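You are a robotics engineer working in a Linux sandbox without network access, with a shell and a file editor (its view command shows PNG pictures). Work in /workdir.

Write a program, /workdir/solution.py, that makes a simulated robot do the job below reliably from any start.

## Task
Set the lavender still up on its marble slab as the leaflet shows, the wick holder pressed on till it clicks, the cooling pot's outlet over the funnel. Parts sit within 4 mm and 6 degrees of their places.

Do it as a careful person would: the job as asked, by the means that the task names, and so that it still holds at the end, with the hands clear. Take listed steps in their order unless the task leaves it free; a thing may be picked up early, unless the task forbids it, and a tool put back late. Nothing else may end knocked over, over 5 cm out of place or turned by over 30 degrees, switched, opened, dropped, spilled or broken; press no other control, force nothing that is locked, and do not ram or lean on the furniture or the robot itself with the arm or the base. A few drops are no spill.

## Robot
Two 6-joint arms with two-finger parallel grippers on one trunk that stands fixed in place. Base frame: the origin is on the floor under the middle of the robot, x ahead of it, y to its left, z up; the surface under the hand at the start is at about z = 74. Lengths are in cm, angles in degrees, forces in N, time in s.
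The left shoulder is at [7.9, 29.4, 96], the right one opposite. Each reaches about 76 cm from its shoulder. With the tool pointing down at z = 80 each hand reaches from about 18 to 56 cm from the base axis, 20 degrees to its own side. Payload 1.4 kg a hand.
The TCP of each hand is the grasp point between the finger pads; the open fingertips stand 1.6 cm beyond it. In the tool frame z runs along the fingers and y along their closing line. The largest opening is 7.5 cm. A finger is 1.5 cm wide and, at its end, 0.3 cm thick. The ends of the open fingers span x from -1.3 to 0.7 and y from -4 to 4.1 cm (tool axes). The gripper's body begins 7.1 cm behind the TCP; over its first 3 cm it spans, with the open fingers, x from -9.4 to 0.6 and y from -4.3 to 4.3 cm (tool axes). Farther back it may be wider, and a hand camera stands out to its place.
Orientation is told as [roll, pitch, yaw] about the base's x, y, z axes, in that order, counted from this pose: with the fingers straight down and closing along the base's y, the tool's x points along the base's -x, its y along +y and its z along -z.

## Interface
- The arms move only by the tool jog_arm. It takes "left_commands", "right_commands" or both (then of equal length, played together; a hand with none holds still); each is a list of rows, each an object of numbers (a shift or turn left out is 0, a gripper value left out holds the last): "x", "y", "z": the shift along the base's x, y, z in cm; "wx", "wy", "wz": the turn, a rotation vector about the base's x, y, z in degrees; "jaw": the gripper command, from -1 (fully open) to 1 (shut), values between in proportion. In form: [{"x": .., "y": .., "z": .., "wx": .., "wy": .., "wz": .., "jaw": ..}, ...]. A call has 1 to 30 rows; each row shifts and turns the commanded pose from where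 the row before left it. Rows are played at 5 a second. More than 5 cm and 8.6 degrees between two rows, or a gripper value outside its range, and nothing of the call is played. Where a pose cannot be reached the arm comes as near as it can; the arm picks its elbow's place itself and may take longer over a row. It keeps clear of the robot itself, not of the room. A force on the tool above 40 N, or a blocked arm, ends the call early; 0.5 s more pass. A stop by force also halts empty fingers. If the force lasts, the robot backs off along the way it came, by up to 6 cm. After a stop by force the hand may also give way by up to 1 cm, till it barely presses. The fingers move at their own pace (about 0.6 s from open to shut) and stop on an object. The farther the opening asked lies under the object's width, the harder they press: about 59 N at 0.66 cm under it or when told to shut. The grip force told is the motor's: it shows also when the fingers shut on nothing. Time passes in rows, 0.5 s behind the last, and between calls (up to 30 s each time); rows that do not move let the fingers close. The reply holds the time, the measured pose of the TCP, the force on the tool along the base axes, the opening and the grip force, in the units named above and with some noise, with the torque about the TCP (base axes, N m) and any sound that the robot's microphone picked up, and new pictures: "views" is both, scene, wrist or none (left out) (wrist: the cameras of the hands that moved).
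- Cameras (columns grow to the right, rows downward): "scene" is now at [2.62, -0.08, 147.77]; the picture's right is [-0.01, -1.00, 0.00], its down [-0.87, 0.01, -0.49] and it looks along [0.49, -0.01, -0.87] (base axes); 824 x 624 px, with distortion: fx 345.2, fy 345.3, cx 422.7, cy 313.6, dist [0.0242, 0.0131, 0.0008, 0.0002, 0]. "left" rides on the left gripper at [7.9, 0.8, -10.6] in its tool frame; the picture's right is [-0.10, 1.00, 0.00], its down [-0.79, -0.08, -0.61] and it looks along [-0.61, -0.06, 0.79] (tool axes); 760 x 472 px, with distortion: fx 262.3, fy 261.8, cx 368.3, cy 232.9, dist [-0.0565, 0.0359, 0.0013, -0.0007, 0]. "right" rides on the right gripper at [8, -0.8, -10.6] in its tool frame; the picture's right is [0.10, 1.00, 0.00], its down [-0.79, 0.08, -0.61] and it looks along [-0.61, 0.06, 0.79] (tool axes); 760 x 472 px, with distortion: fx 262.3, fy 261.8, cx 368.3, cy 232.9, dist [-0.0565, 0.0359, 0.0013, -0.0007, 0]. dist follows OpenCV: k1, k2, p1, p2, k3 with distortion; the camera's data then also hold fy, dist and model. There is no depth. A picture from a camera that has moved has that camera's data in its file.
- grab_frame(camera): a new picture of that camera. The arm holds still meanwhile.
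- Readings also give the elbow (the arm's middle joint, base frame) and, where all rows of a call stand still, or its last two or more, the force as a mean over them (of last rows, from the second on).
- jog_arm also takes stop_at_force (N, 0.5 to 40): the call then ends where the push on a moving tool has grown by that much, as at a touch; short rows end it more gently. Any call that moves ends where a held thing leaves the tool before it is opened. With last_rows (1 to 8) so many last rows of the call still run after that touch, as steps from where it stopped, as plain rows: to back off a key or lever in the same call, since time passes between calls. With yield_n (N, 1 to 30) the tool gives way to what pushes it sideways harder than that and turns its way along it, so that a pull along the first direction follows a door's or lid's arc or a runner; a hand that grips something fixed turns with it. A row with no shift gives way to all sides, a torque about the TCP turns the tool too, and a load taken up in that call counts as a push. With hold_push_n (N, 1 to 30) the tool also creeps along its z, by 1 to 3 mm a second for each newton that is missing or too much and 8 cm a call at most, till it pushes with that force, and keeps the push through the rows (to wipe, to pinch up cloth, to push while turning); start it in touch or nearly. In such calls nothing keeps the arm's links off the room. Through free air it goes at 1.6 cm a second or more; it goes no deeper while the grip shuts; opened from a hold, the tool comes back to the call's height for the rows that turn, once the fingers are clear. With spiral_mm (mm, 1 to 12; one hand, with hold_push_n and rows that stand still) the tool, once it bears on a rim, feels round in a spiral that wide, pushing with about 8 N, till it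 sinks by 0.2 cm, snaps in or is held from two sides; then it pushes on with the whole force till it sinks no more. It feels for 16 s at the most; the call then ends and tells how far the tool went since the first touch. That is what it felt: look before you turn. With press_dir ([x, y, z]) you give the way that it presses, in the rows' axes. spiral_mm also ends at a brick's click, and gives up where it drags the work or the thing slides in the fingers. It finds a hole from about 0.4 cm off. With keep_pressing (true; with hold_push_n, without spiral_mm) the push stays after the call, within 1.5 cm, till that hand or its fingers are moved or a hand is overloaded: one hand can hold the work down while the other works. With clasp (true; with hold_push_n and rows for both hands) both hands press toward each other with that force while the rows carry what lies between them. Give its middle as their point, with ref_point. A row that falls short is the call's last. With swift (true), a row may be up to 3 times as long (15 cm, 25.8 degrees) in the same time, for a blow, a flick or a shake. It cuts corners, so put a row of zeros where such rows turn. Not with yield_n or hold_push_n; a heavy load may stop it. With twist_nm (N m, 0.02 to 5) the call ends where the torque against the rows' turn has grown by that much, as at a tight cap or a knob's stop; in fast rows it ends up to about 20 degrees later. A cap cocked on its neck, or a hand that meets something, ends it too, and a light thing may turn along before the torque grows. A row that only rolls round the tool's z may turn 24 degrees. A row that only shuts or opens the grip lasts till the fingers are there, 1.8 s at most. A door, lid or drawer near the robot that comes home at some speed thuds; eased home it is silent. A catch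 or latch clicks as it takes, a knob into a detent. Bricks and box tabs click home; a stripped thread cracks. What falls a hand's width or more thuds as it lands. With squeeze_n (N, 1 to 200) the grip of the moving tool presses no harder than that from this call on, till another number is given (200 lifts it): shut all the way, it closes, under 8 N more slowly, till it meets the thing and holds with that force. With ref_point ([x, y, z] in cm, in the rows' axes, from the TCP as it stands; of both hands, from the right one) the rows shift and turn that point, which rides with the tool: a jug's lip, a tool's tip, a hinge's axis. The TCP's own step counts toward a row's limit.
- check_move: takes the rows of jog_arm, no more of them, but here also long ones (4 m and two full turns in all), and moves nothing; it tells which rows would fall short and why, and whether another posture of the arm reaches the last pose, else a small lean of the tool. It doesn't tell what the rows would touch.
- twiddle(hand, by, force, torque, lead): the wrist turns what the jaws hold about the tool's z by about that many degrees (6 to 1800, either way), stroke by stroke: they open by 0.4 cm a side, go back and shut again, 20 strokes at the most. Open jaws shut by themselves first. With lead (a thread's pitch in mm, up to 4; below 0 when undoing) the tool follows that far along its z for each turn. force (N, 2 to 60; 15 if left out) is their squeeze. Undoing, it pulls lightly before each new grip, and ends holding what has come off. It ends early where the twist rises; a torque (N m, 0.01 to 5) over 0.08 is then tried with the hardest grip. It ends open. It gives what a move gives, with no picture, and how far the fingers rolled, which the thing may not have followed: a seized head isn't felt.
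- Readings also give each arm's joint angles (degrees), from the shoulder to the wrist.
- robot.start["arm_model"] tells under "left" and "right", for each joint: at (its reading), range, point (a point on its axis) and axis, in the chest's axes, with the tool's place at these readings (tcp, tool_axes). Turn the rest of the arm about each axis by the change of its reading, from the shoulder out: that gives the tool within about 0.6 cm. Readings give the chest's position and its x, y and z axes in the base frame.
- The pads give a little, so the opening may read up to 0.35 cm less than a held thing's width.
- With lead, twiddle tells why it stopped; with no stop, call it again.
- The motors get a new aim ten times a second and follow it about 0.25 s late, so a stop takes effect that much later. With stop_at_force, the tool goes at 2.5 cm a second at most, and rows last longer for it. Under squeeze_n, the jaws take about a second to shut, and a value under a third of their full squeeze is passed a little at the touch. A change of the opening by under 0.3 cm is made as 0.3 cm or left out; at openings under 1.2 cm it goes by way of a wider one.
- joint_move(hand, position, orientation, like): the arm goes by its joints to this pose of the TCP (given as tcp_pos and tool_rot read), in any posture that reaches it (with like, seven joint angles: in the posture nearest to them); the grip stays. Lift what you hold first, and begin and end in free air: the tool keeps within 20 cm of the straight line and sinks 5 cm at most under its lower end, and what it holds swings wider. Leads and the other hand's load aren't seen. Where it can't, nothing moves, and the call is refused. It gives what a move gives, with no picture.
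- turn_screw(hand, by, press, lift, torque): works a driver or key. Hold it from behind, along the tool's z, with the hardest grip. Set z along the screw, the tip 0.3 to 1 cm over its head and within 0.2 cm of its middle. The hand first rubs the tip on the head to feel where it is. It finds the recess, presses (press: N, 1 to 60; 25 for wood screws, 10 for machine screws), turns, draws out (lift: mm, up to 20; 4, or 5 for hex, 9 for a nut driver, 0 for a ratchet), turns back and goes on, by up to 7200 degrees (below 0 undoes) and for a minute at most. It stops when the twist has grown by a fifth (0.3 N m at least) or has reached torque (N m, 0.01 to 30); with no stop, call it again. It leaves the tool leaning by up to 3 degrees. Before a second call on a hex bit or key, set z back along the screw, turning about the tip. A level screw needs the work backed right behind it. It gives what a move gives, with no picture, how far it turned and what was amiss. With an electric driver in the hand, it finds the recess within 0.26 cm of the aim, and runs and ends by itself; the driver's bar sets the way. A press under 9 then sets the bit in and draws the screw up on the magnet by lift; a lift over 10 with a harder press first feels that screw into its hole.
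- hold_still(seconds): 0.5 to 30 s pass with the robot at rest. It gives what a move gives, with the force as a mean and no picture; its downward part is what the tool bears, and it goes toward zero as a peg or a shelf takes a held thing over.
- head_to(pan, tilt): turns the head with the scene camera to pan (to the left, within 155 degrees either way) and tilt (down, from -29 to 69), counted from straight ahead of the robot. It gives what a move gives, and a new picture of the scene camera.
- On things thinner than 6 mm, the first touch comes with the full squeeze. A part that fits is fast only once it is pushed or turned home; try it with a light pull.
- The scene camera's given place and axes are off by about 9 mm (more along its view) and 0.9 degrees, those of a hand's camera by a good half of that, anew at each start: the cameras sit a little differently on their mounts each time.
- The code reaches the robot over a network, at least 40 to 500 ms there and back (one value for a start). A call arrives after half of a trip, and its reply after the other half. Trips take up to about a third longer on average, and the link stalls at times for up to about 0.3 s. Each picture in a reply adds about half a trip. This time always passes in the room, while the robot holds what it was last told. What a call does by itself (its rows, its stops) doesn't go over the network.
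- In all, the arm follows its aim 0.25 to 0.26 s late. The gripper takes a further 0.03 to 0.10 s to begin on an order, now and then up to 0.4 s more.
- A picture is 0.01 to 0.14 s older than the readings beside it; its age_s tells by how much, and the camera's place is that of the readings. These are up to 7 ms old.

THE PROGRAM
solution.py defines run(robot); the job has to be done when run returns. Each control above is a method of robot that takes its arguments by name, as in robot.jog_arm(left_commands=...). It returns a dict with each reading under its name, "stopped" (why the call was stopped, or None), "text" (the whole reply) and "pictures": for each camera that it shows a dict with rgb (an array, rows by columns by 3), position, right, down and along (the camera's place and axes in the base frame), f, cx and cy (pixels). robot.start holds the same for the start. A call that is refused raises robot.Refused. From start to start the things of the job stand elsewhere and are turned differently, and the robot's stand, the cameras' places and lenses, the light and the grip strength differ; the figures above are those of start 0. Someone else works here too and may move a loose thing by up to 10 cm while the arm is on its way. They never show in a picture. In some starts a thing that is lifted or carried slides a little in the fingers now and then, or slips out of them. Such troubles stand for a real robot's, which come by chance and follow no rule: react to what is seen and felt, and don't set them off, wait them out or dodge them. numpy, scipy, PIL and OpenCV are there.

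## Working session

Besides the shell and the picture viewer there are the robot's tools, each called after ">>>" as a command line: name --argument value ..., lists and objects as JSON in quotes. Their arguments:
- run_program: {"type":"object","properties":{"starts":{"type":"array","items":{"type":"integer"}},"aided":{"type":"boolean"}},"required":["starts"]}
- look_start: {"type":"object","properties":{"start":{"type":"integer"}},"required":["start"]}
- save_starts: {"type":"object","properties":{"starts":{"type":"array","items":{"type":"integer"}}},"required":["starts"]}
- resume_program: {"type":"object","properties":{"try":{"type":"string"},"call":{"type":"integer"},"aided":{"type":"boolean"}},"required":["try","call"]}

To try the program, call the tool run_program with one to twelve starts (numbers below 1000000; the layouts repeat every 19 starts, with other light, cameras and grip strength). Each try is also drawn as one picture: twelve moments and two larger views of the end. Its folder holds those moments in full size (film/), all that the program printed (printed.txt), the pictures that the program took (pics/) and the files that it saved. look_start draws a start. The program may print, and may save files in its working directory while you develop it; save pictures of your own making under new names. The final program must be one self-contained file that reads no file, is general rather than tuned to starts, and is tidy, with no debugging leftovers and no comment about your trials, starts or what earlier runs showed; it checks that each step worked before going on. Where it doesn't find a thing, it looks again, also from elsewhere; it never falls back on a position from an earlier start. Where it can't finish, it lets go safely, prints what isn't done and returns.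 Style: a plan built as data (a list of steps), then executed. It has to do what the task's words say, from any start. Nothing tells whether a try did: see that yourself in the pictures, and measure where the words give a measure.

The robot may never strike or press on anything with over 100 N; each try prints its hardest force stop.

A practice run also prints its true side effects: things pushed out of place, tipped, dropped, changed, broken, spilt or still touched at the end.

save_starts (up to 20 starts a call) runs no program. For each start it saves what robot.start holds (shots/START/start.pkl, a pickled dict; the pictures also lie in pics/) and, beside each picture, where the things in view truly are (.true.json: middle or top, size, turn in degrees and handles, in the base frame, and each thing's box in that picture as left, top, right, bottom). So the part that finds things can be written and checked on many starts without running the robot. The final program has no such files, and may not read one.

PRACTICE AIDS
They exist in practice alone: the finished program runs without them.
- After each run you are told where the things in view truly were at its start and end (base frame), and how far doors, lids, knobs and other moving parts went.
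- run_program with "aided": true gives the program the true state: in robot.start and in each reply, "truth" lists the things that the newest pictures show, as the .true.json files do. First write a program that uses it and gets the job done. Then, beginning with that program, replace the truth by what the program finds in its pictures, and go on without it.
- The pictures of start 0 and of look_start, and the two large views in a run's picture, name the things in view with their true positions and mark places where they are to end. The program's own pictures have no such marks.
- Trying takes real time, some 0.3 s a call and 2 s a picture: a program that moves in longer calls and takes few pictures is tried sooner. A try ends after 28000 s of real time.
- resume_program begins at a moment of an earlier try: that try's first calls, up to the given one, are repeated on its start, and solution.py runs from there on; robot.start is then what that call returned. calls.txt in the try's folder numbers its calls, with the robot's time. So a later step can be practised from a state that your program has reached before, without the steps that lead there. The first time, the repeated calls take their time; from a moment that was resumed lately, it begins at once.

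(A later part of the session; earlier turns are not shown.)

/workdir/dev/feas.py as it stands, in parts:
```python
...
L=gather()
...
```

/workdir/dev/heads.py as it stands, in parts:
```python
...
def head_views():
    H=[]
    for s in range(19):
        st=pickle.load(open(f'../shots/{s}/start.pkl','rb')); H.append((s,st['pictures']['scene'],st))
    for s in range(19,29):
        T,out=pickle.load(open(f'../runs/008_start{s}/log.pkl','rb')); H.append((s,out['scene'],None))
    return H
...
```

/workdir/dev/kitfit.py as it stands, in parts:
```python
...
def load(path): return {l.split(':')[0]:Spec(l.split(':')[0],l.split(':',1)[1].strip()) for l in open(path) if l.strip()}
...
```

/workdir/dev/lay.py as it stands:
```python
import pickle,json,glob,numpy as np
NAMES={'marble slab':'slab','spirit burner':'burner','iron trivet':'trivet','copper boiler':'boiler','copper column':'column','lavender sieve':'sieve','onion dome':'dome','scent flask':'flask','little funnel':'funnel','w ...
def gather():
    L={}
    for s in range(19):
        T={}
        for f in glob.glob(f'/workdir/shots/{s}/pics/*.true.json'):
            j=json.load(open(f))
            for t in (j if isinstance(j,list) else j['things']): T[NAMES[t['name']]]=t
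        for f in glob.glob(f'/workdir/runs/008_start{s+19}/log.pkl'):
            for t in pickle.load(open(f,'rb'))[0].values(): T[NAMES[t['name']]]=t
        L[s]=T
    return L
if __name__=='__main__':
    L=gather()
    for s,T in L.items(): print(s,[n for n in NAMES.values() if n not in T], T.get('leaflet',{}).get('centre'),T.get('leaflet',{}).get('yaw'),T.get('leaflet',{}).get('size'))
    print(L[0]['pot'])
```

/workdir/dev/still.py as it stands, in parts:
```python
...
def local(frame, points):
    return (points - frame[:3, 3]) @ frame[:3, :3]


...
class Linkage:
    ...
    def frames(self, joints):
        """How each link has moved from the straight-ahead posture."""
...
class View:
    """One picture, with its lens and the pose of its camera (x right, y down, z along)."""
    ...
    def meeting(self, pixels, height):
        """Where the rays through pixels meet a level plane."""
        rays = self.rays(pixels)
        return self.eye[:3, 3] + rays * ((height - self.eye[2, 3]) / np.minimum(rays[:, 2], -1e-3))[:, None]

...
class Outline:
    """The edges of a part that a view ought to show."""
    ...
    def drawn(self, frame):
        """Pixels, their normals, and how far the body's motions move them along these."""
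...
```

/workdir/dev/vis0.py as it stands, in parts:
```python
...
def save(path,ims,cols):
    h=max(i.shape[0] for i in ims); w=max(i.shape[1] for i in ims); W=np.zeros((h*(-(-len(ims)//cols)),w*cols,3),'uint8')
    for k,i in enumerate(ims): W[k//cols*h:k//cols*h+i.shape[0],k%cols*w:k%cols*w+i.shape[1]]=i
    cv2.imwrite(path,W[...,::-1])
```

```bash
cd /workdir/dev; cat src/60_control.py src/70_plan.py src/72_grips.py; cat feas.py
```

```text
# -------------------------------------------------------------------------------- arm control

FRICTION_LAG = np.array([0.55, 1.5, 1.27, 1.16, 1.2, 1.0])
SAG = np.array([0, -0.15, -0.3, 0, 0, 0])
ROW_KEYS = ("x", "y", "z", "wx", "wy", "wz")


class Arm:
    """Drives one arm through joint readings, leading each joint by the lag of its friction."""

    def __init__(self, robot, hand):
        self.robot, self.hand, self.linkage = robot, hand, LINKAGES[hand]
        self.joints, self.sense = None, np.zeros(6)
        self.read(robot.start)
        self.command = self.joints.copy()
        self.push = np.zeros(6)

    def read(self, reply):
        axes = Rotation.from_euler("xyz", reply[self.hand + "_tool_rot"], degrees=True).as_matrix()
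        joints = self.linkage.solve(pose(reply[self.hand + "_tcp_pos"], axes @ POINTING_DOWN))
        self.joints, self.opening, self.reply = joints, reply[self.hand + "_gripper_width"], reply

    def rows(self, commands, step=4.9, turn=8.4):
        rows, tools = [], self.linkage.tool(np.vstack([self.command, commands]))
        for start, end in zip(tools, tools[1:]):
            motion = motion_between(start, end) * np.repeat([1, np.degrees(1)], 3)
            count = int(max(norm(motion[:3]) / step, norm(motion[3:]) / turn)) + 1
            rows += [dict(zip(ROW_KEYS, map(float, motion / count))) for _ in range(count)]
        return rows

    def play(self, commands, opening=None, look=False, **options):
        rows = self.rows(commands)
        if opening is not None:
            rows[0]["jaw"] = float(np.clip(1 - 2 * opening / WIDEST, -1, 1))
        while rows:
            if look and len(rows) <= 30:
                options["views"] = "wrist"
            reply = self.robot.jog_arm(**{self.hand + "_commands": rows[:30]}, **options)
            self.read(reply)
            rows = rows[30:]
        self.command = commands[-1].copy()
        return reply

    def paced(self, waypoints, speed):
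        """One posture for each row along the waypoints, easing in and out."""
        fine = np.vstack([waypoints[:1]] + [np.linspace(a, b, 9)[1:] for a, b in zip(waypoints, waypoints[1:])])
        tools = self.linkage.tool(fine)
        turn = Rotation.from_matrix(tools[1:, :3, :3] @ tools[:-1, :3, :3].swapaxes(1, 2)).magnitude()
        steps = np.max([norm(np.diff(tools[:, :3, 3], axis=0)) / 4.4, np.degrees(turn) / 7.6,
                        abs(np.diff(fine, axis=0)).max(1) / 10], axis=0) / speed
        along = np.r_[0, np.cumsum(steps + 1e-9)]
        strides = np.r_[0.5, np.ones(max(int(np.ceil(along[-1] - 1.55)), 0)), 0.65, 0.3, 0.1]
        marks = np.cumsum(strides) / strides.sum() * along[-1]
        return np.array([np.interp(marks, along, column) for column in fine.T]).T

    def follow(self, postures, **options):
        commands, last = [], self.joints
        for posture in postures:
            self.push = np.clip(self.push + (posture - last) / 0.1, -1, 1)
            commands.append(posture + SAG + self.push * FRICTION_LAG)
            last = posture
        return self.play(np.array(commands), **options)


# ----------------------------------------------------------------------------------- planning

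FAR = 4.0
TRAVEL_GAP = 2.6
PACE = np.array([0.2, 0.2, 0.16, 0.13, 0.13, 0.13])
TRUNK = Part("black", [Block("black", (-12, -42, 70), (13, 42, 91)), Block("black", (-6, -7, 91), (7, 7, 155))])


class Room:
    """What one arm has to keep clear of, with the opening and the load that it has."""

    def __init__(self, linkage, things, other_arm, opening, load=np.zeros((0, 3))):
        self.linkage, self.things, self.other_arm = linkage, things, other_arm
        self.opening, self.load = opening, load

    def gaps(self, joints):
        """The spheres' centres in these postures, and how far each is from touching anything."""
        centres, radii = self.linkage.spheres(joints, self.opening, self.load)
        points, size = centres.reshape(-1, 3), np.tile(radii, len(joints))
        gap = np.minimum(points[:, 2] - TABLE - size, FAR)
        for part, frame in self.things:
            near = norm(points - apply(frame, part.middle)) < part.radius + size + FAR
            if near.any():
                gap[near] = np.minimum(gap[near], part.distance(local(frame, points[near])) - size[near])
        for centre, radius in zip(*self.other_arm):
            gap = np.minimum(gap, norm(points - centre) - radius - size)
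        gap = gap.reshape(centres.shape[:2])
        hand = len(radii) - self.linkage.limb_count
        gap[:, :hand] = np.minimum(gap[:, :hand], TRUNK.distance(centres[:, :hand].reshape(-1, 3)).reshape(-1, hand) - radii[:hand])
        for k in range(hand, hand + 8):
            gap[:, :hand] = np.minimum(gap[:, :hand], norm(centres[:, :hand] - centres[:, k, None]) - radii[:hand] - radii[k] + 1)
        return centres, gap

    def route(self, start, goal, random):
        """Waypoints from one posture to another: a lazily checked road map."""
        ends = np.array([start, goal])
        end_centres, end_gaps = self.gaps(ends)

        def clear(postures):
            centres, gap = self.gaps(postures)
            away = norm(centres[:, None] - end_centres)
            return (gap >= np.minimum((end_gaps - 0.25 + 0.1 * margin * away).min(1), margin)).all(1)

        def passable(a, b):
            return clear(np.linspace(a, b, int(abs(b - a) @ PACE * 2) + 3)[1:-1]).all()

        margin = TRAVEL_GAP
        if passable(start, goal):
            return ends, 1.0
        lifts = self.linkage.solve(raised(self.linkage.tool(ends)[:, None], np.array([3, 6, 10, 15, 21, 28]))).reshape(-1, 6)
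        for count, spread, margin in ((50, 0.6, TRAVEL_GAP), (160, 1.0, 1.9), (300, 1.5, 1.2)):
            share = random.uniform(-0.1, 1.1, (count, 1))
            strays = start + share * (goal - start) + spread * random.normal((0, -12, -5, 8, 0, 0), (14, 18, 20, 22, 14, 20), (count, 6))
            nodes = np.vstack([lifts, strays])
            nodes = nodes[joint_room(nodes) > 0]
            nodes = np.vstack([ends, nodes[clear(nodes)]])
            cost, checked = norm((nodes[:, None] - nodes) * PACE) + 1.0, set()
            cost[0, 1] = cost[1, 0] = np.inf
            for _ in range(120):
                length, before = dijkstra(cost, indices=0, return_predecessors=True)
                if np.isinf(length[1]):
                    break
                path = [1]
                while path[0] != 0:
                    path.insert(0, before[path[0]])
                for a, b in zip(path, path[1:]):
                    if (a, b) not in checked and not passable(nodes[a], nodes[b]):
                        cost[a, b] = cost[b, a] = np.inf
                        break
                    checked.add((a, b))
                else:
                    return nodes[path], margin / TRAVEL_GAP
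        raise Trouble("no free way for the arm")



AZIMUTHS = np.arange(0, 360, 10.0)
PITCHES = np.array([-30, -15, 0, 15, 25, 35, 45, 52, 58, 64, 70, 75.0])


def awkwardness(room, tools, lifts, bias):
    """How ill the arm is placed at tool poses and above them; infinite where it can't be there."""
    joints = room.linkage.solve(raised(tools[..., None, :, :], np.array(lifts)))
    spare = joint_room(joints - bias).min(-1)
    cost = np.where(spare > 4, 2.5 * np.exp(-abs(spare) / 9), np.inf)
    within = np.isfinite(cost)
    if within.any():
        gaps = room.gaps(joints[within].reshape(-1, 6))[1].reshape(within.sum(), len(lifts), -1).min(1)
        fingers, rest = np.split(gaps, [2 * len(room.linkage.finger)], axis=1)
        blocked = (fingers.min(1) < 0.08) | (rest.min(1) < 0.8)
        cost[within] += np.where(blocked, np.inf, 0.1 * np.exp(-fingers / 0.4).sum(1) + 5 * np.exp(-rest.min(1) / 1.1))
    return cost

from kitfit import *
from lay import gather
from multiprocessing import Pool
import time
L=gather()
PARK={h:LINKAGES[h].solve(pose([25,48*s,100],aim(40.*s,0.))) for h,s in SIDES.items()}
def frames(T):
    W={n:truth_frame(n,t) for n,t in T.items() if n!='leaflet'}; W['holder']=raised(W['pipe'],-.6)
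    if 'leaflet' in T: t=T['leaflet']; W['leaflet']=standing((*t['centre'][:2],74),t['yaw'])@pose((0,-9.65,0))
    else: W['leaflet']=standing((max(66,apply(W['slab'],KIT['slab'].skin)[:,0].max()+8),0,74),-90)
    return W
def job(s):
    W=frames(L[s]); out=f'{s:2}'; t0=time.time()
    for st in PLAN:
        part=KIT[st.part]; G=W[st.onto]@pose(st.seat); G[:3,:3]=W['slab'][:3,:3]; best=(np.inf,); can=''
        for h in SIDES:
            o='left' if h=='right' else 'right'; c,r=LINKAGES[o].spheres(PARK[o],7.5); other=(c[-13:],r[-13:])
            for g in part.grips:
                P=PITCHES[PITCHES<=g.steepest]; tools=g.tools(AZIMUTHS[None],P[:,None]+0*AZIMUTHS)
                c1=awkwardness(Room(LINKAGES[h],[(KIT[n],F) for n,F in W.items()],other,g.opening),W[st.part]@tools,(0,1.5,4),0)
                c2=awkwardness(Room(LINKAGES[h],[(KIT[n],G if n==st.part else F) for n,F in W.items()],other,g.opening),G@tools,(0,1.5,st.depth+2.5),0)
                c=np.min([c1+np.roll(c2,k,1) for k in range(0,36,max(1,part.period//10))],0)+(P[:,None]/50)**2
                i,j=np.unravel_index(c.argmin(),c.shape)
                if c[i,j]<best[0]: best=(c[i,j],h,P[i])
                if np.isfinite(c1).any(): can+=h[0]
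                if np.isfinite(c2).any(): can+=h[0].upper()
        out+=f' {st.part[:3]}:'+(f'{best[1][0]}{best[2]:.0f}/{best[0]:.1f}' if np.isfinite(best[0]) else 'X'+''.join(sorted(set(can))))
        W[st.part]=G
    return out+f' {time.time()-t0:.0f}s'
if __name__=='__main__':
  with Pool(2) as p:
    for r in p.imap(job,range(19)): print(r,flush=True)
```

View /workdir/start0/pics/000_scene.png

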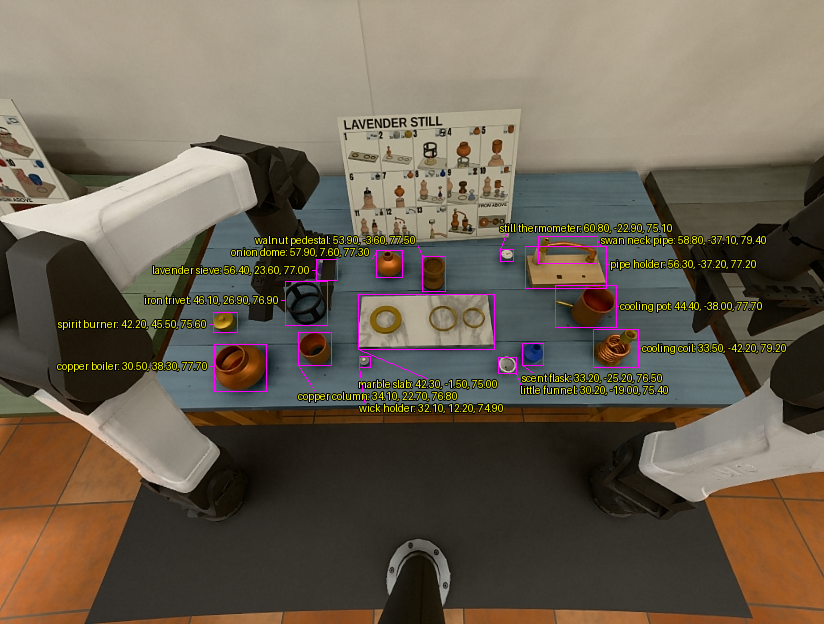

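```bash
cd /workdir/dev; cat heads.py t.py lay.py; cat kitfit.py | head -80; cat mk5.py; cat fing.py; ls ../runs; cat ../solution.py
```

```text
from kitfit import *
from feas import L,frames
def head_views():
    H=[]
    for s in range(19):
        st=pickle.load(open(f'../shots/{s}/start.pkl','rb')); H.append((s,st['pictures']['scene'],st))
    for s in range(19,29):
        T,out=pickle.load(open(f'../runs/008_start{s}/log.pkl','rb')); H.append((s,out['scene'],None))
    return H
def arms_of(st):
    if st is None: return {h:LINKAGES[h].solve(pose([25,48*s,100],aim(40.*s,0.))) for h,s in SIDES.items()}
    return {h:np.delete(st[h+'_joint angles'],2) for h in SIDES}
def mask_arms(v,st):
    for h,q in arms_of(st).items():
        c,r=LINKAGES[h].spheres(q,7.5); d=local(v.eye,c)[:,2]
        for p,a,b in zip(v.pixels(c),r,d): cv2.circle(v.free,(int(p[0]),int(p[1])),int((a*1.2+2)*v.focal[0]/b),0,-1)
if __name__=='__main__':
    EH={}; C={}
    for s,pic,st in head_views():
        v=View(pic); mask_arms(v,st); W=frames(L[s%19]); W.pop('leaflet'); e0=v.eye.copy()
        O={n:Outline(v,KIT[n],F) for n,F in W.items()}; O={n:o for n,o in O.items() if len(o.rows)>5}
        D=[o.drawn(W[n]) for n,o in O.items()]; P=np.vstack([d[0] for d in D]); Wt=np.concatenate([o.weights for o in O.values()]); sc=v.overlap(P,np.vstack([d[1] for d in D]),Wt,20)
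        b=np.array(np.unravel_index(sc.argmax(),sc.shape))[::-1]-20; a,c=v.rays(np.array([P.mean(0),P.mean(0)+b])); v.eye=nudged(v.eye,np.r_[0,0,0,np.cross(c,a)])
        for w in (4,3,2,1.5,1,1):
            D={n:o.drawn(W[n]) for n,o in O.items()}; P=np.vstack([d[0] for d in D.values()]); Nn=np.vstack([d[1] for d in D.values()])
            J=np.vstack([-D[n][2]@carried(W[n][:3,3]-v.eye[:3,3]) for n in O]); of,sg=v.peaks(P,Nn,int(2*w+2)); d=np.zeros(6); pr=np.diag(1/np.array([.5,.5,.5,.02,.02,.02])**2)
            for _ in range(4):
                r,c=nearest_edges(of,sg,J@d,w); tr=Wt*c/(1+((r-J@d)/(.6*w))**2)**2; d=np.linalg.solve((J.T*tr)@J/w**2+pr,(J.T*tr)@r/w**2)
            v.eye=nudged(v.eye,d)
        EH[s]=v.eye; print(s,round(tr.sum()/Wt.sum(),2),motion_between(e0,v.eye)*[1,1,1,57,57,57],end=' | ')
        lg=np.log(cv2.GaussianBlur(v.rgb.astype(np.float32),(0,0),.7)+8)
        X=np.array([(x,y,74) for x in range(32,70,2) for y in range(-40,41,2)],float); X=X[v.shows(X)]; tab=v.sample(lg,v.pixels(X)); ref=np.median(tab,0); C.setdefault('table',[]).append(tab-ref); C.setdefault('ref',[]).append(ref[None])
        for n,F in W.items():
            for sh in KIT[n].shapes:
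                Y=apply(sh.frame,sh.skin(.5)); ey=local(F,v.eye[:3,3]); Y=Y[~KIT[n].hides(Y,ey)]; X=apply(F,Y); X=X[v.shows(X)] if len(X) else X
                if len(X): C.setdefault((n,sh.paint),[]).append(v.sample(lg,v.pixels(X))-ref)
    pickle.dump(EH,open('eh.pkl','wb')); print()
    M=np.array([[1,0,-1],[-.5,1,-.5],[1/3,1/3,1/3]])
    for k,a in C.items(): a=np.vstack(a)@M.T; print(k,*np.percentile(a,[15,50,85],axis=0).T)
from heads import *
import time
from multiprocessing import Pool
EH=pickle.load(open('eh.pkl','rb')); H=head_views()
KIT['both']=Part('wood',KIT['holder'].shapes+[type(s).__new__(type(s)) for s in []],period=360)
def job(k):
    s,pic,st=H[k]; v=View(pic); v.eye=EH[s]; W=frames(L[s%19]); mask_arms(v,st); t0=time.time(); out=f'{s:2}'; R={}; sp=table_spots(v)
    for n in ['leaflet','slab','holder']+[p.part for p in PLAN if p.part!='pipe']:
        part=KIT[n]; yaws=np.arange(-110,-69,10.) if n=='leaflet' else np.arange(0,max(part.period,1),60 if n=='pot' else 20.)
        t1=time.time(); C=candidates(v,sp,part,yaws); R[n]=C
        if n=='leaflet': out+=f' leaf {C[0][0]:.2f} {C[0][1][:2,3].round(1)} {heading(C[0][1][:3,0]):.0f}'+(str(W[n][:2,3].round(1)) if 'leaflet' in L[s%19] else '')+'\n   '; v.mask_part(part,C[0][1]); del v.paints,v.ridges; continue
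        if Outline(v,part,W[n]).share<.7: out+=f' {n[:3]} -'; continue
        ok=[norm(F[:3,3]-W[n][:3,3])<1.5 and (not part.period or abs(wrapped(heading(F[:3,0])-heading(W[n][:3,0]),part.period))<12) for _,F in C]
        far=[c[0] for c in C if norm(c[1][:3,3]-W[n][:3,3])>3]
        out+=f' {n[:3]} {max([c[0] for c,o in zip(C,ok) if o],default=0)*100:.0f}/{max(far,default=0)*100:.0f}'
    return out+f' {time.time()-t0:.0f}s'
with Pool(2) as p:
    for r in p.imap(job,range(10,29)): print(r,flush=True)
import pickle,json,glob,numpy as np
NAMES={'marble slab':'slab','spirit burner':'burner','iron trivet':'trivet','copper boiler':'boiler','copper column':'column','lavender sieve':'sieve','onion dome':'dome','scent flask':'flask','little funnel':'funnel','walnut pedestal':'pedestal','cooling pot':'pot','cooling coil':'coil','swan neck pipe':'pipe','still thermometer':'thermometer','wick holder':'wick holder','pipe holder':'holder','leaflet':'leaflet'}
def gather():
    L={}
    for s in range(19):
        T={}
        for f in glob.glob(f'/workdir/shots/{s}/pics/*.true.json'):
            j=json.load(open(f))
            for t in (j if isinstance(j,list) else j['things']): T[NAMES[t['name']]]=t
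        for f in glob.glob(f'/workdir/runs/008_start{s+19}/log.pkl'):
            for t in pickle.load(open(f,'rb'))[0].values(): T[NAMES[t['name']]]=t
        L[s]=T
    return L
if __name__=='__main__':
    L=gather()
    for s,T in L.items(): print(s,[n for n in NAMES.values() if n not in T], T.get('leaflet',{}).get('centre'),T.get('leaflet',{}).get('yaw'),T.get('leaflet',{}).get('size'))
    print(L[0]['pot'])
import os,re,sys,pickle,numpy as np,cv2
import still as S
from still import *
from lay import NAMES
from vis0 import save
np.set_printoptions(precision=2,suppress=True,linewidth=170)
TOK=re.compile(r'\b([rza])(\d+\.\d+)')
class Spec:
    def __init__(s,name,text):
        s.name=name; s.text=text; s.keys=list(dict.fromkeys(m.group(0) for m in TOK.finditer(text))); s.x0=np.array([float(k[1:]) for k in s.keys]); s.x=s.x0.copy()
        s.code=compile(TOK.sub(lambda m:f'X[{s.keys.index(m.group(0))}]',text),'k','eval'); s.update()
    def shapes(s,x): return eval(s.code,dict(vars(S),X=x))
    def update(s): s.part=Part("",s.shapes(s.x)); s.pert=[s.shapes(s.x+1e-6*e) for e in np.eye(len(s.x))]
    def out(s): return s.name+': '+TOK.sub(lambda m:m.group(1)+'%.3f'%s.x[s.keys.index(m.group(0))],s.text)
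def load(path): return {l.split(':')[0]:Spec(l.split(':')[0],l.split(':',1)[1].strip()) for l in open(path) if l.strip()}
def truth_frame(n,t):
    c=np.array(t['centre']); yaw=t['yaw']; z=t['foot_top_z'][0]
    if n=='pot': c=c-1.93*about(UP,yaw)[:,0]
    if n=='pipe': c=c-6.75*about(UP,yaw)[:,0]
    if n=='holder': c=c-6.75*about(UP,yaw)[:,0]+2.5*about(UP,yaw)[:,1]
    return standing((c[0],c[1],z if n=='pipe' else 74.0),yaw)
def raw(shapes,eye,gap):
    return np.vstack([apply(s.frame,s.edges(local(s.frame,eye),gap)[:,:3]) for s in shapes])
def overlay(v,part,F,others=(),n=420,dots=True):
    c=apply(F,part.middle)[0]; half=part.radius*.95+.5
    C=v.eye[:3,3]; z=unit(c-C); x=unit(np.cross(z,UP)); y=np.cross(z,x); g=np.linspace(-half,half,n); P=c+g[None,:,None]*x+g[:,None,None]*y
    im=cv2.remap(v.rgb,*v.pixels(P).astype(np.float32).transpose(2,0,1),cv2.INTER_CUBIC); im=(255*np.clip(im/max(np.percentile(im,98),100),0,1)**.7).astype('uint8')
    if dots:
        o=Outline(v,part,F,others); X=apply(F,o.rows[:,:3])-C; X=X*(norm(c-C)/(X@z))[:,None]
        for a,b in zip(X@x,X@y): cv2.circle(im,(int((a+half)/2/half*(n-1)*16),int((b+half)/2/half*(n-1)*16)),18,(0,255,0),-1,cv2.LINE_AA,4)
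    return im
def views():
    V=[]
    for tagw,f in ((0.6,'v9.pkl'),(7.5,'v5.pkl')):
        for s,h,pic,Tc,T,tag in pickle.load(open(f,'rb')): V.append((s,h,pic,Tc,{NAMES[k]:truth_frame(NAMES[k],t) for k,t in T.items() if k in NAMES},NAMES.get(tag,tag),tagw))
    return V
def make(e,eye=None):
    v=View(e[2]); v.eye=e[3] if eye is None else eye; v.mask_fingers(v.eye@np.linalg.inv(MOUNTS[e[1]]),e[6]); v.free=cv2.erode(v.free,np.ones((5,5),np.uint8)); return v
from lib1 import *
from bund import *
from scipy.optimize import least_squares
D=pickle.load(open('cal1.pkl','rb'))
def tools(h,q):
    p,R=fk(h,q); return pose(R,p)
cal={}
for r in (0,3,10):
  for h in ('left','right'):
    E=[d for d in D if d[0][:2]==(r,h)]
    Q=np.array([d[0][3] for d in E]); M=[inv(tools(h,q))@d[2] for q,d in zip(Q,E)]
    f=lambda x:np.array([diff(d[1],tools(h,q+x[:6])@nudge(m,x[6:12])) for d,q,m in zip(E,Q,M)])
    sig=np.r_[[3]*6,[.3]*3,[.008]*3]
    x=least_squares(lambda x:np.r_[(f(x)/[.1,.1,.1,.004,.004,.004]).ravel(),x/sig],np.zeros(12),loss='soft_l1').x
    cal[r,h]=(x,M[0]); print(r,h,x*np.r_[[1]*9,57,57,57])
out=[]
def add(r,h,pic,T,tag):
    v=View(pic); x,m=cal[r,h]; Tt=v.T@inv(m); q=ik(h,Tt[:3,3],Tt[:3,:3]); out.append((r,h,pic,tools(h,q+x[:6])@nudge(m,x[6:12]),T,tag))
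T,log=pickle.load(open('../runs/005_start0/log.pkl','rb'))
for name,h,pic,last in log: add(0,h,pic,T,name)
for r in (0,3,10):
    L=pickle.load(open(f'../runs/006_start{r}/log.pkl','rb'))
    for e in L[1]: add(r,e[0],e[1],L[0],'slab')
pickle.dump(out,open('v5.pkl','wb')); print(len(out))
from vis0 import *
from lib1 import *
from scipy.optimize import least_squares
items=[]  # (key, view, width)
T,out=pickle.load(open('../runs/007_start0/log.pkl','rb'))
NOM={}
for s in range(19):
    st=pickle.load(open(f'../shots/{s}/start.pkl','rb'))
    for h in ('left','right'):
        v=View(st['pictures'][h]); M=inv(pose(rpy(st[h+'_tool_rot']),st[h+'_tcp_pos']))@v.T; NOM.setdefault(h,[]).append(M)
        items.append(((s,h),v,7.5))
for h in NOM:
    A=np.array(NOM[h]); print(h,A[:,:3,3].mean(0).round(3),A[:,:3,3].std(0)); R=Rot.from_matrix(A[:,:3,:3]).mean(); print(R.as_rotvec().round(4).tolist(),A[:,:3,3].mean(0).round(3).tolist(),(Rot.from_matrix(A[:,:3,:3])*R.inv()).magnitude().max()); NOM[h]=pose(R.as_matrix(),A[:,:3,3].mean(0))
for h in ('left','right'):
    for qc,last,pic in out['jaw'+h][:3]: items.append(((0,h),View(pic),last[h+'_gripper_width'])); print(last[h+'_gripper_width'])
keys=sorted({i[0] for i in items}); mount={k:np.zeros(6) for k in keys}
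P=np.array([[-4.72,0,-4.29],[-1.4,0,0.45],[-.4,0,1.5],[.55,0,1.6],[.6,.25,1.6],[.68,.67,-1.31],[.64,1.9,-4.13]])
P0=P.copy()
def pts(P,w):
    X=[];D=[];B=[]
    for sg in (1,-1):
        Q=P*[1,sg,1]+[0,sg*w/2,0]
        for j in range(len(P)-1):
            m=max(3,int(np.linalg.norm(P0[j+1]-P0[j])/.2)); u=(np.arange(m)+.5)/m
            X.append(Q[j]+u[:,None]*(Q[j+1]-Q[j])); D.append(np.tile(Q[j+1]-Q[j],(m,1))); b=np.zeros((m,len(P))); b[:,j]=1-u; b[:,j+1]=u; B.append(np.c_[b,np.full(m,sg)])
    return np.vstack(X),np.vstack(D),np.vstack(B)
ms=np.array([.3,.3,.3,.006,.006,.006])
for it,sg in enumerate([12,8,6,4,3,2,1.5,1,1,.8,.8,.8,.8]):
    n=len(P)*3; N=n+6*len(keys); H=np.zeros((N,N)); b=np.zeros(N); res=[]
    ps=np.full((len(P),3),.4 if it>3 else 1e-3); ps[:4,1]=min(.02,ps[0,0]); ps=ps.ravel()
    H[:n,:n]=np.diag(1/ps**2); b[:n]=(P0-P).ravel()/ps**2
    for i,k in enumerate(keys): s=slice(n+6*i,n+6*i+6); H[s,s]=np.diag(1/ms**2); b[s]=-mount[k]/ms**2
    for k,v,w in items:
        v.T=nudge(NOM[k[1]],mount[k]); X,D,B=pts(P,w); uv,nn=normals(v,X,D); nn*=B[:,-1:]
        off,g=scan(v,uv,nn,int(2*sg+1))
        Pp=uv[:,None]+off[...,None]*nn[:,None]; lum=lambda d:v.sample(Pp+d*nn[:,None]).mean(2)
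        dark=np.percentile(v.img[380:470,300:440].mean(2),60)
        a,c=lum(-2),lum(2); 
        if it==0 and k==keys[0]: print('pol',np.mean(np.sign(v.sample((uv+8*nn)[None])-v.sample((uv-8*nn)[None]))))
        g=g*(np.minimum(a,c)<dark+.1)*(c>a)
        r,st=pick(off,g,np.zeros(len(X)),sg); G=jacpx(v,X,nn); wt=np.minimum(st/.08,1)**2/(1+(r/(sg*.7))**2)**2*.25
        J=np.zeros((len(X),N)); J[:,:n]=(B[:,:-1,None]*(G*np.c_[np.ones(len(G)),B[:,-1],np.ones(len(G))])[:,None]).reshape(len(X),-1)
        i=keys.index(k); J[:,n+6*i:n+6*i+6]=-np.c_[G,np.cross(X-v.T[:3,3],G)]
        H+=(J.T*wt)@J; b+=(J.T*wt)@r; res.append((np.sqrt((wt*r*r).sum()/wt.sum()),np.mean((abs(r)<1)&(st>.03))))
    d=np.linalg.solve(H,b); P=P+d[:n].reshape(-1,3)
    for i,k in enumerate(keys): mount[k]+=d[n+6*i:n+6*i+6]
    print(sg,np.mean(res,0),np.min(res,0)[1])
print(P, np.sqrt(np.diag(np.linalg.inv(H)))[:n+6])
M=np.array(list(mount.values()))*[1,1,1,57,57,57]; print(M.mean(0),M.std(0)); print({k:(mount[k]*[1,1,1,57,57,57]).round(2).tolist() for k in keys if k[0] in(0,3,10)})
ims=[]
for k,v,w in items[:2]+items[-4:]:
    v.T=nudge(NOM[k[1]],mount[k]); L=Lines([(a*[1,s,1]+[0,s*w/2,0],b*[1,s,1]+[0,s*w/2,0]) for s in (1,-1) for a,b in zip(P,P[1:])])
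    ims.append(draw(v,[([L],pose())],(180,180,560,340),2.3,False))
save('../pics/a.png',ims,2)
002_start1
003_start0
004_start4
005_start0
006_start0
006_start10
006_start3
007_start0
007_start10
007_start3
008_start19
008_start20
008_start21
008_start22
008_start23
008_start24
008_start25
008_start26
008_start27
008_start28
009_start0
009_start19
009_start20
009_start3
import sys,os,time,pickle; sys.path.insert(0,'/workdir/dev')
from still import *
def run(robot):
    st=int(os.getcwd().split('start')[-1]); t0=time.time()
    A={h:Arm(robot,h) for h in SIDES}; T={t['name']:t for t in robot.start['truth']}; out=[]
    PARK={h:LINKAGES[h].solve(pose([25,48*s,100],aim(40.*s,0.))) for h,s in SIDES.items()}
    def rec(tag,a,goal,*extra): out.append((tag,a.hand,goal.copy(),a.command.copy(),a.joints.copy(),a.reply['time'],time.time()-t0,*extra))
    for h,a in A.items(): a.follow(a.paced(np.array([a.joints,PARK[h]]),1),opening=0.6); rec('park',a,PARK[h])
    if st in (0,3):
        for h,n,w in pickle.load(open('/workdir/dev/sideplan.pkl','rb'))[st]:
            a=A[h]; w[0]=a.joints; ps=a.paced(w,1); r=a.follow(np.vstack([ps,ps[-1:]]),look=bool(n))
            rec(n,a,w[-1],r['pictures'].get(h),r['stopped'],w)
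            for t in r.get('truth',[]): T.setdefault(t['name'],t)
    else:
        rng=np.random.default_rng(st); a=A['left' if st%2 else 'right']; s=a.linkage.side
        for k in range(14):
            while True:
                G=pose([rng.uniform(32,58),s*rng.uniform(-5,35),rng.uniform(92,100)],aim(-s*rng.uniform(-10,50),rng.uniform(0,55))); q=a.linkage.solve(raised(G,np.array([4.,0])))
                if joint_room(q).min()>3 and G[2,3]+(G[:3,:3]@MOUNTS[a.hand][:3,3])[2]>90: break
            ps=a.paced(np.array([a.joints,q[0]]),1); a.follow(np.vstack([ps,ps[-1:]])); rec('far',a,q[0],a.push.copy())
            if k%4==0: a.read(robot.hold_still(seconds=1)); rec('wait',a,q[0],a.push.copy())
            for z in (1.2,.5,.0,-.4,-.8):
                g=a.linkage.solve(raised(G,z)); ps=np.linspace(a.joints,g,int(abs(g-a.joints).max()/.8)+3)[1:]
                a.follow(np.vstack([ps,ps[-1:]]) if k%2 else ps); rec('down',a,g,a.push.copy(),k%2)
            for i in range(3):
                g=a.joints+rng.choice([-1,1],6)*rng.uniform(.15,.6,6); ps=np.linspace(a.joints,g,3)[1:]
                a.follow(np.vstack([ps,ps[-1:]]) if k%2 else ps); rec('fine',a,g,a.push.copy(),k%2)
            a.read(robot.hold_still(seconds=1)); rec('wait',a,g,a.push.copy())
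            if k%5==0:
                g=a.joints+.5; Tg=a.linkage.tool(g)
                a.read(robot.joint_move(hand=a.hand,position=Tg[:3,3].tolist(),orientation=Rotation.from_matrix(Tg[:3,:3]@POINTING_DOWN).as_euler('xyz',degrees=True).tolist(),like=np.insert(g,2,0).tolist())); a.command=g.copy(); rec('jm',a,g,a.push.copy())
    pickle.dump((T,out),open('log.pkl','wb'))
```

```bash
cd /workdir/dev; export OMP_NUM_THREADS=1 OPENBLAS_NUM_THREADS=1; cat > t2.py <<'E'
from heads import *
EH=pickle.load(open('eh.pkl','rb')); H=head_views(); ims=[]
for s in range(19):
    t=L[s].get('leaflet')
    if t: print(s,t['centre'],t['yaw'],t['size'],t.get('tilt'))
for k in (14,21,23,27):
    s,pic,st=H[k]; v=View(pic); v.eye=EH[s]; W=frames(L[s%19]); im=v.rgb.copy()
    o=Outline(v,KIT['leaflet'],W['leaflet'])
    im=cv2.resize(im[60:330,130:700],None,fx=1.4,fy=1.4,interpolation=cv2.INTER_CUBIC)
    if 'leaflet' in L[s%19]:
      for p in o.drawn(W['leaflet'])[0]: cv2.circle(im,tuple(int(x) for x in (p-[130,60])*1.4),1,(255,0,0),-1)
    ims.append(im)
save('../pics/a.png',ims,2)
E
python t2.py
```

```text
4 [70.1, -2.4, 87.3] -99.0 [42.0, 19.3, 26.5] 0
```

View /workdir/pics/a.png

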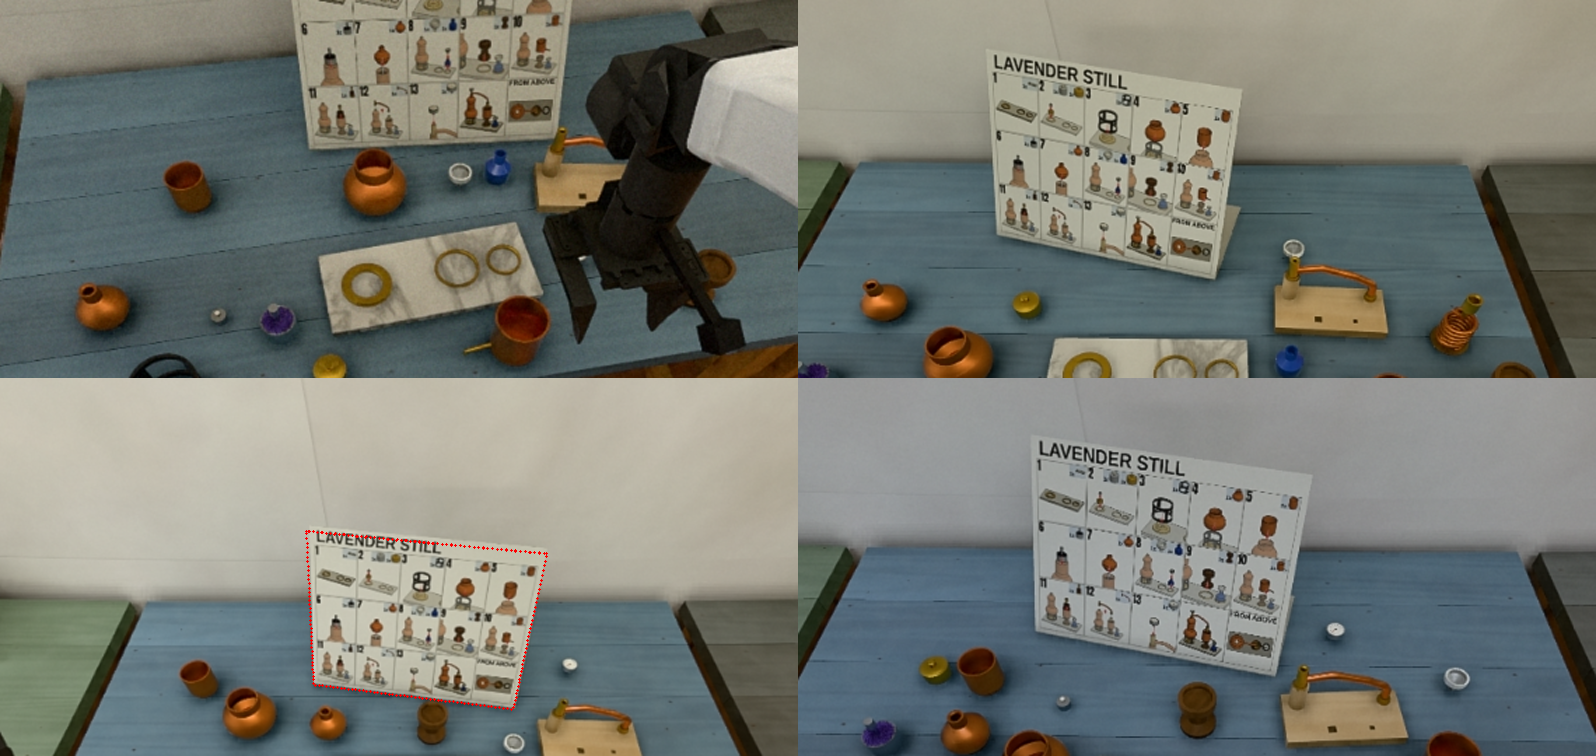

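```bash
cd /workdir/dev; export OMP_NUM_THREADS=1 OPENBLAS_NUM_THREADS=1; cat > t2.py <<'E'
from heads import *
EH=pickle.load(open('eh.pkl','rb')); H=head_views(); ims=[]
s,pic,st=H[23]; v=View(pic); v.eye=EH[s]; W=frames(L[4]); F=W['leaflet']
# corners read from the crop (x/1.4+130, (y-378)/1.4+60)
c=np.array([(305,524),(549,545),(314,685),(515,707)],float); px=(c-[0,378])/1.4+[130,60]
print(local(F,v.meeting(px[2:],74.0)))
for h in (99,100,100.5,101,102): print(h,local(F,v.meeting(px[:2],h)))
im=cv2.resize(v.rgb[150:310,330:540],None,fx=6,fy=6,interpolation=cv2.INTER_CUBIC); save('../pics/a.png',[im],1)
E
python t2.py
```

```text
[[-20.91  -0.04   0.  ]
 [ 21.3    0.63   0.  ]]
99 [[-22.78  17.74  25.  ]
 [ 21.81  18.18  25.  ]]
100 [[-22.14  16.23  26.  ]
 [ 21.53  16.66  26.  ]]
100.5 [[-21.83  15.47  26.5 ]
 [ 21.39  15.9   26.5 ]]
101 [[-21.51  14.72  27.  ]
 [ 21.26  15.14  27.  ]]
102 [[-20.88  13.21  28.  ]
 [ 20.98  13.62  28.  ]]
```

View /workdir/pics/a.png

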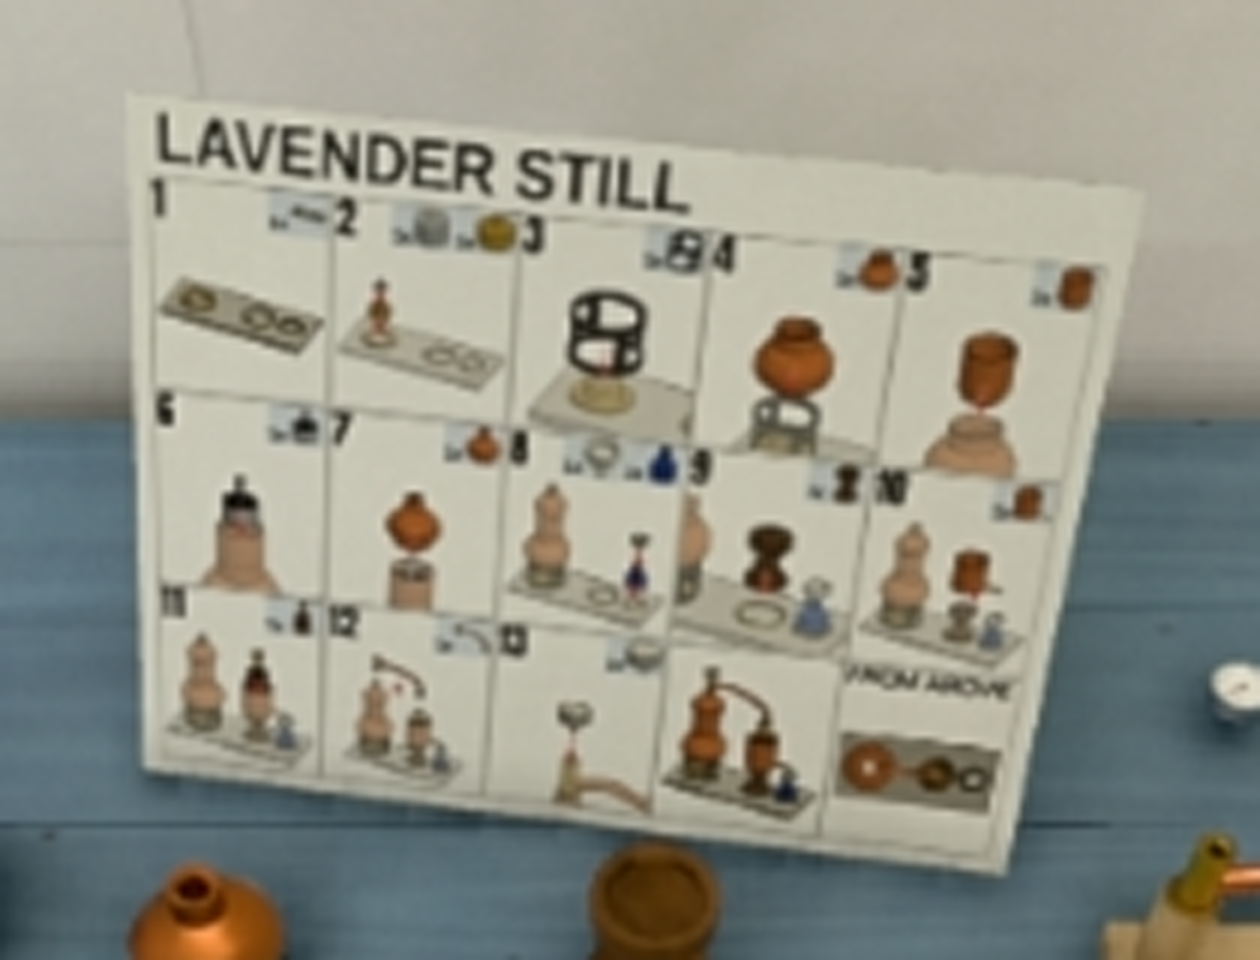

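```bash
cd /workdir/dev; export OMP_NUM_THREADS=1 OPENBLAS_NUM_THREADS=1; cat > t2.py <<'E'
from kitfit import *
FL=np.array([0.37,1.3,1.1,1.2,0.97,0.72]); SG=np.array([0,-.2,-.15,-.15,0,0])
R={k:[[] for _ in range(6)] for k in ('same','rev','far')}
for s in (19,20):
    T,out=pickle.load(open(f'../runs/009_start{s}/log.pkl','rb')); prev=None
    for e in out:
        if e[0] in('park',): continue
        tag,h,goal,cmd,q,t,rt,push=e[:8]; lag=cmd-q; res=lag-SG-push*FL
        if prev is not None and tag in('down','fine'):
            mv=q-prev[0]
            for j in range(6):
                if abs(push[j])>.99 and abs(prev[2][j])>.99 and abs(mv[j])>.03: R['same' if push[j]*prev[2][j]>0 else 'rev'][j].append((res[j],prev[1][j],push[j],abs(goal-prev[0])[j],tag=='fine'))
        if tag=='far':
            for j in range(6):
                if abs(push[j])>.99: R['far'][j].append((res[j],0,push[j],0,0))
        prev=(q,res,push) if tag!='jm' else None
for k,v in R.items():
    print(k)
    for j,a in enumerate(v):
        a=np.array(a); c=np.polyfit(a[:,1],a[:,0],1) if k!='far' else (0,0)
        print('  ',j,len(a),'rms %.3f'%np.sqrt(np.mean(a[:,0]**2)),'mean along %.2f'%np.mean(a[:,0]*a[:,2]),'mean %.2f'%a[:,0].mean(),'slope %.2f'%c[0],'after %.3f'%np.std(a[:,0]-np.polyval(c,a[:,1])),'diff %.3f'%np.sqrt(np.mean((a[:,0]-a[:,1])**2)))
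E
python t2.py; grep -n "sound\|click" -r ../runs/00[3-7]*/printed.txt | head -3; python - <<'E'
import pickle
st=pickle.load(open('/workdir/shots/0/start.pkl','rb')); print(st.keys()); print(st['text'][:1500] if 'text' in st else '')
E
```

```text
same
   0 36 rms 0.119 mean along -0.04 mean -0.01 slope 0.12 after 0.118 diff 0.159
   1 80 rms 0.298 mean along 0.12 mean -0.06 slope 0.78 after 0.147 diff 0.166
   2 160 rms 0.238 mean along 0.03 mean 0.05 slope 0.22 after 0.227 diff 0.296
   3 163 rms 0.277 mean along 0.00 mean -0.02 slope 0.46 after 0.245 diff 0.286
   4 39 rms 0.142 mean along -0.02 mean 0.01 slope -0.11 after 0.140 diff 0.252
   5 33 rms 0.129 mean along -0.05 mean 0.01 slope -0.20 after 0.125 diff 0.222
rev
   0 67 rms 0.105 mean along 0.01 mean -0.02 slope 0.16 after 0.101 diff 0.137
   1 75 rms 0.307 mean along 0.04 mean -0.02 slope -0.49 after 0.264 diff 0.547
   2 53 rms 0.305 mean along -0.06 mean 0.04 slope 0.42 after 0.274 diff 0.329
   3 52 rms 0.230 mean along -0.01 mean 0.07 slope -0.02 after 0.220 diff 0.381
   4 92 rms 0.150 mean along -0.01 mean -0.02 slope -0.11 after 0.147 diff 0.229
   5 126 rms 0.148 mean along 0.01 mean 0.01 slope -0.13 after 0.147 diff 0.216
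far
   0 27 rms 0.125 mean along -0.05 mean -0.05 slope 0.00 after 0.116 diff 0.125
   1 28 rms 0.383 mean along 0.06 mean 0.14 slope 0.00 after 0.356 diff 0.383
   2 28 rms 0.328 mean along 0.09 mean -0.00 slope 0.00 after 0.328 diff 0.328
   3 28 rms 0.340 mean along 0.14 mean 0.06 slope 0.00 after 0.335 diff 0.340
   4 28 rms 0.185 mean along -0.03 mean -0.05 slope 0.00 after 0.179 diff 0.185
   5 28 rms 0.169 mean along -0.02 mean -0.03 slope 0.00 after 0.167 diff 0.169
dict_keys(['stopped', 'text', 'time', 'left_tcp_pos', 'left_tool_rot', 'left_ft_force', 'left_wrist_torque', 'left_gripper_width', 'left_grasp_force', 'left_joint angles', 'left_elbow', 'right_tcp_pos', 'right_tool_rot', 'right_ft_force', 'right_wrist_torque', 'right_gripper_width', 'right_grasp_force', 'right_joint angles', 'right_elbow', 'chest position', 'chest axes', 'head pan, tilt', 'pictures', 'arm_model'])
time: 0.0
left_tcp_pos: [34.46, 19.11, 95.64]
left_tool_rot: [-1.1, -0.4, -0.5]
left_ft_force: [0.7, 1.3, -0.9]
left_wrist_torque: [-0.02, -0.05, 0.01]
left_gripper_width: 7.5
left_grasp_force: 0.1
left_joint angles: [17.9, 15.8, 0.0, 91.9, 71.7, 89.1, 17.5]
left_elbow: [14.7, 27.19, 121.4]
right_tcp_pos: [26.25, -45.83, 101.5]
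right_tool_rot: [0.2, 0.8, -0.8]
right_ft_force: [0.0, 0.0, 0.6]
right_wrist_torque: [0.02, -0.01, 0.02]
right_gripper_width: 7.5
right_grasp_force: 0.1
right_joint angles: [-32.6, 5.7, 0.0, 90.7, 84.3, 90.2, -31.8]
right_elbow: [9.9, -32.51, 122.29]
chest position: [0.01, 0.01, 96.0]
chest axes: [[1.0, -0.0004, 0.0], [0.0004, 1.0, 0.0], [0.0, 0.0, 1.0]]
head pan, tilt: [-0.6, 60.6]
```

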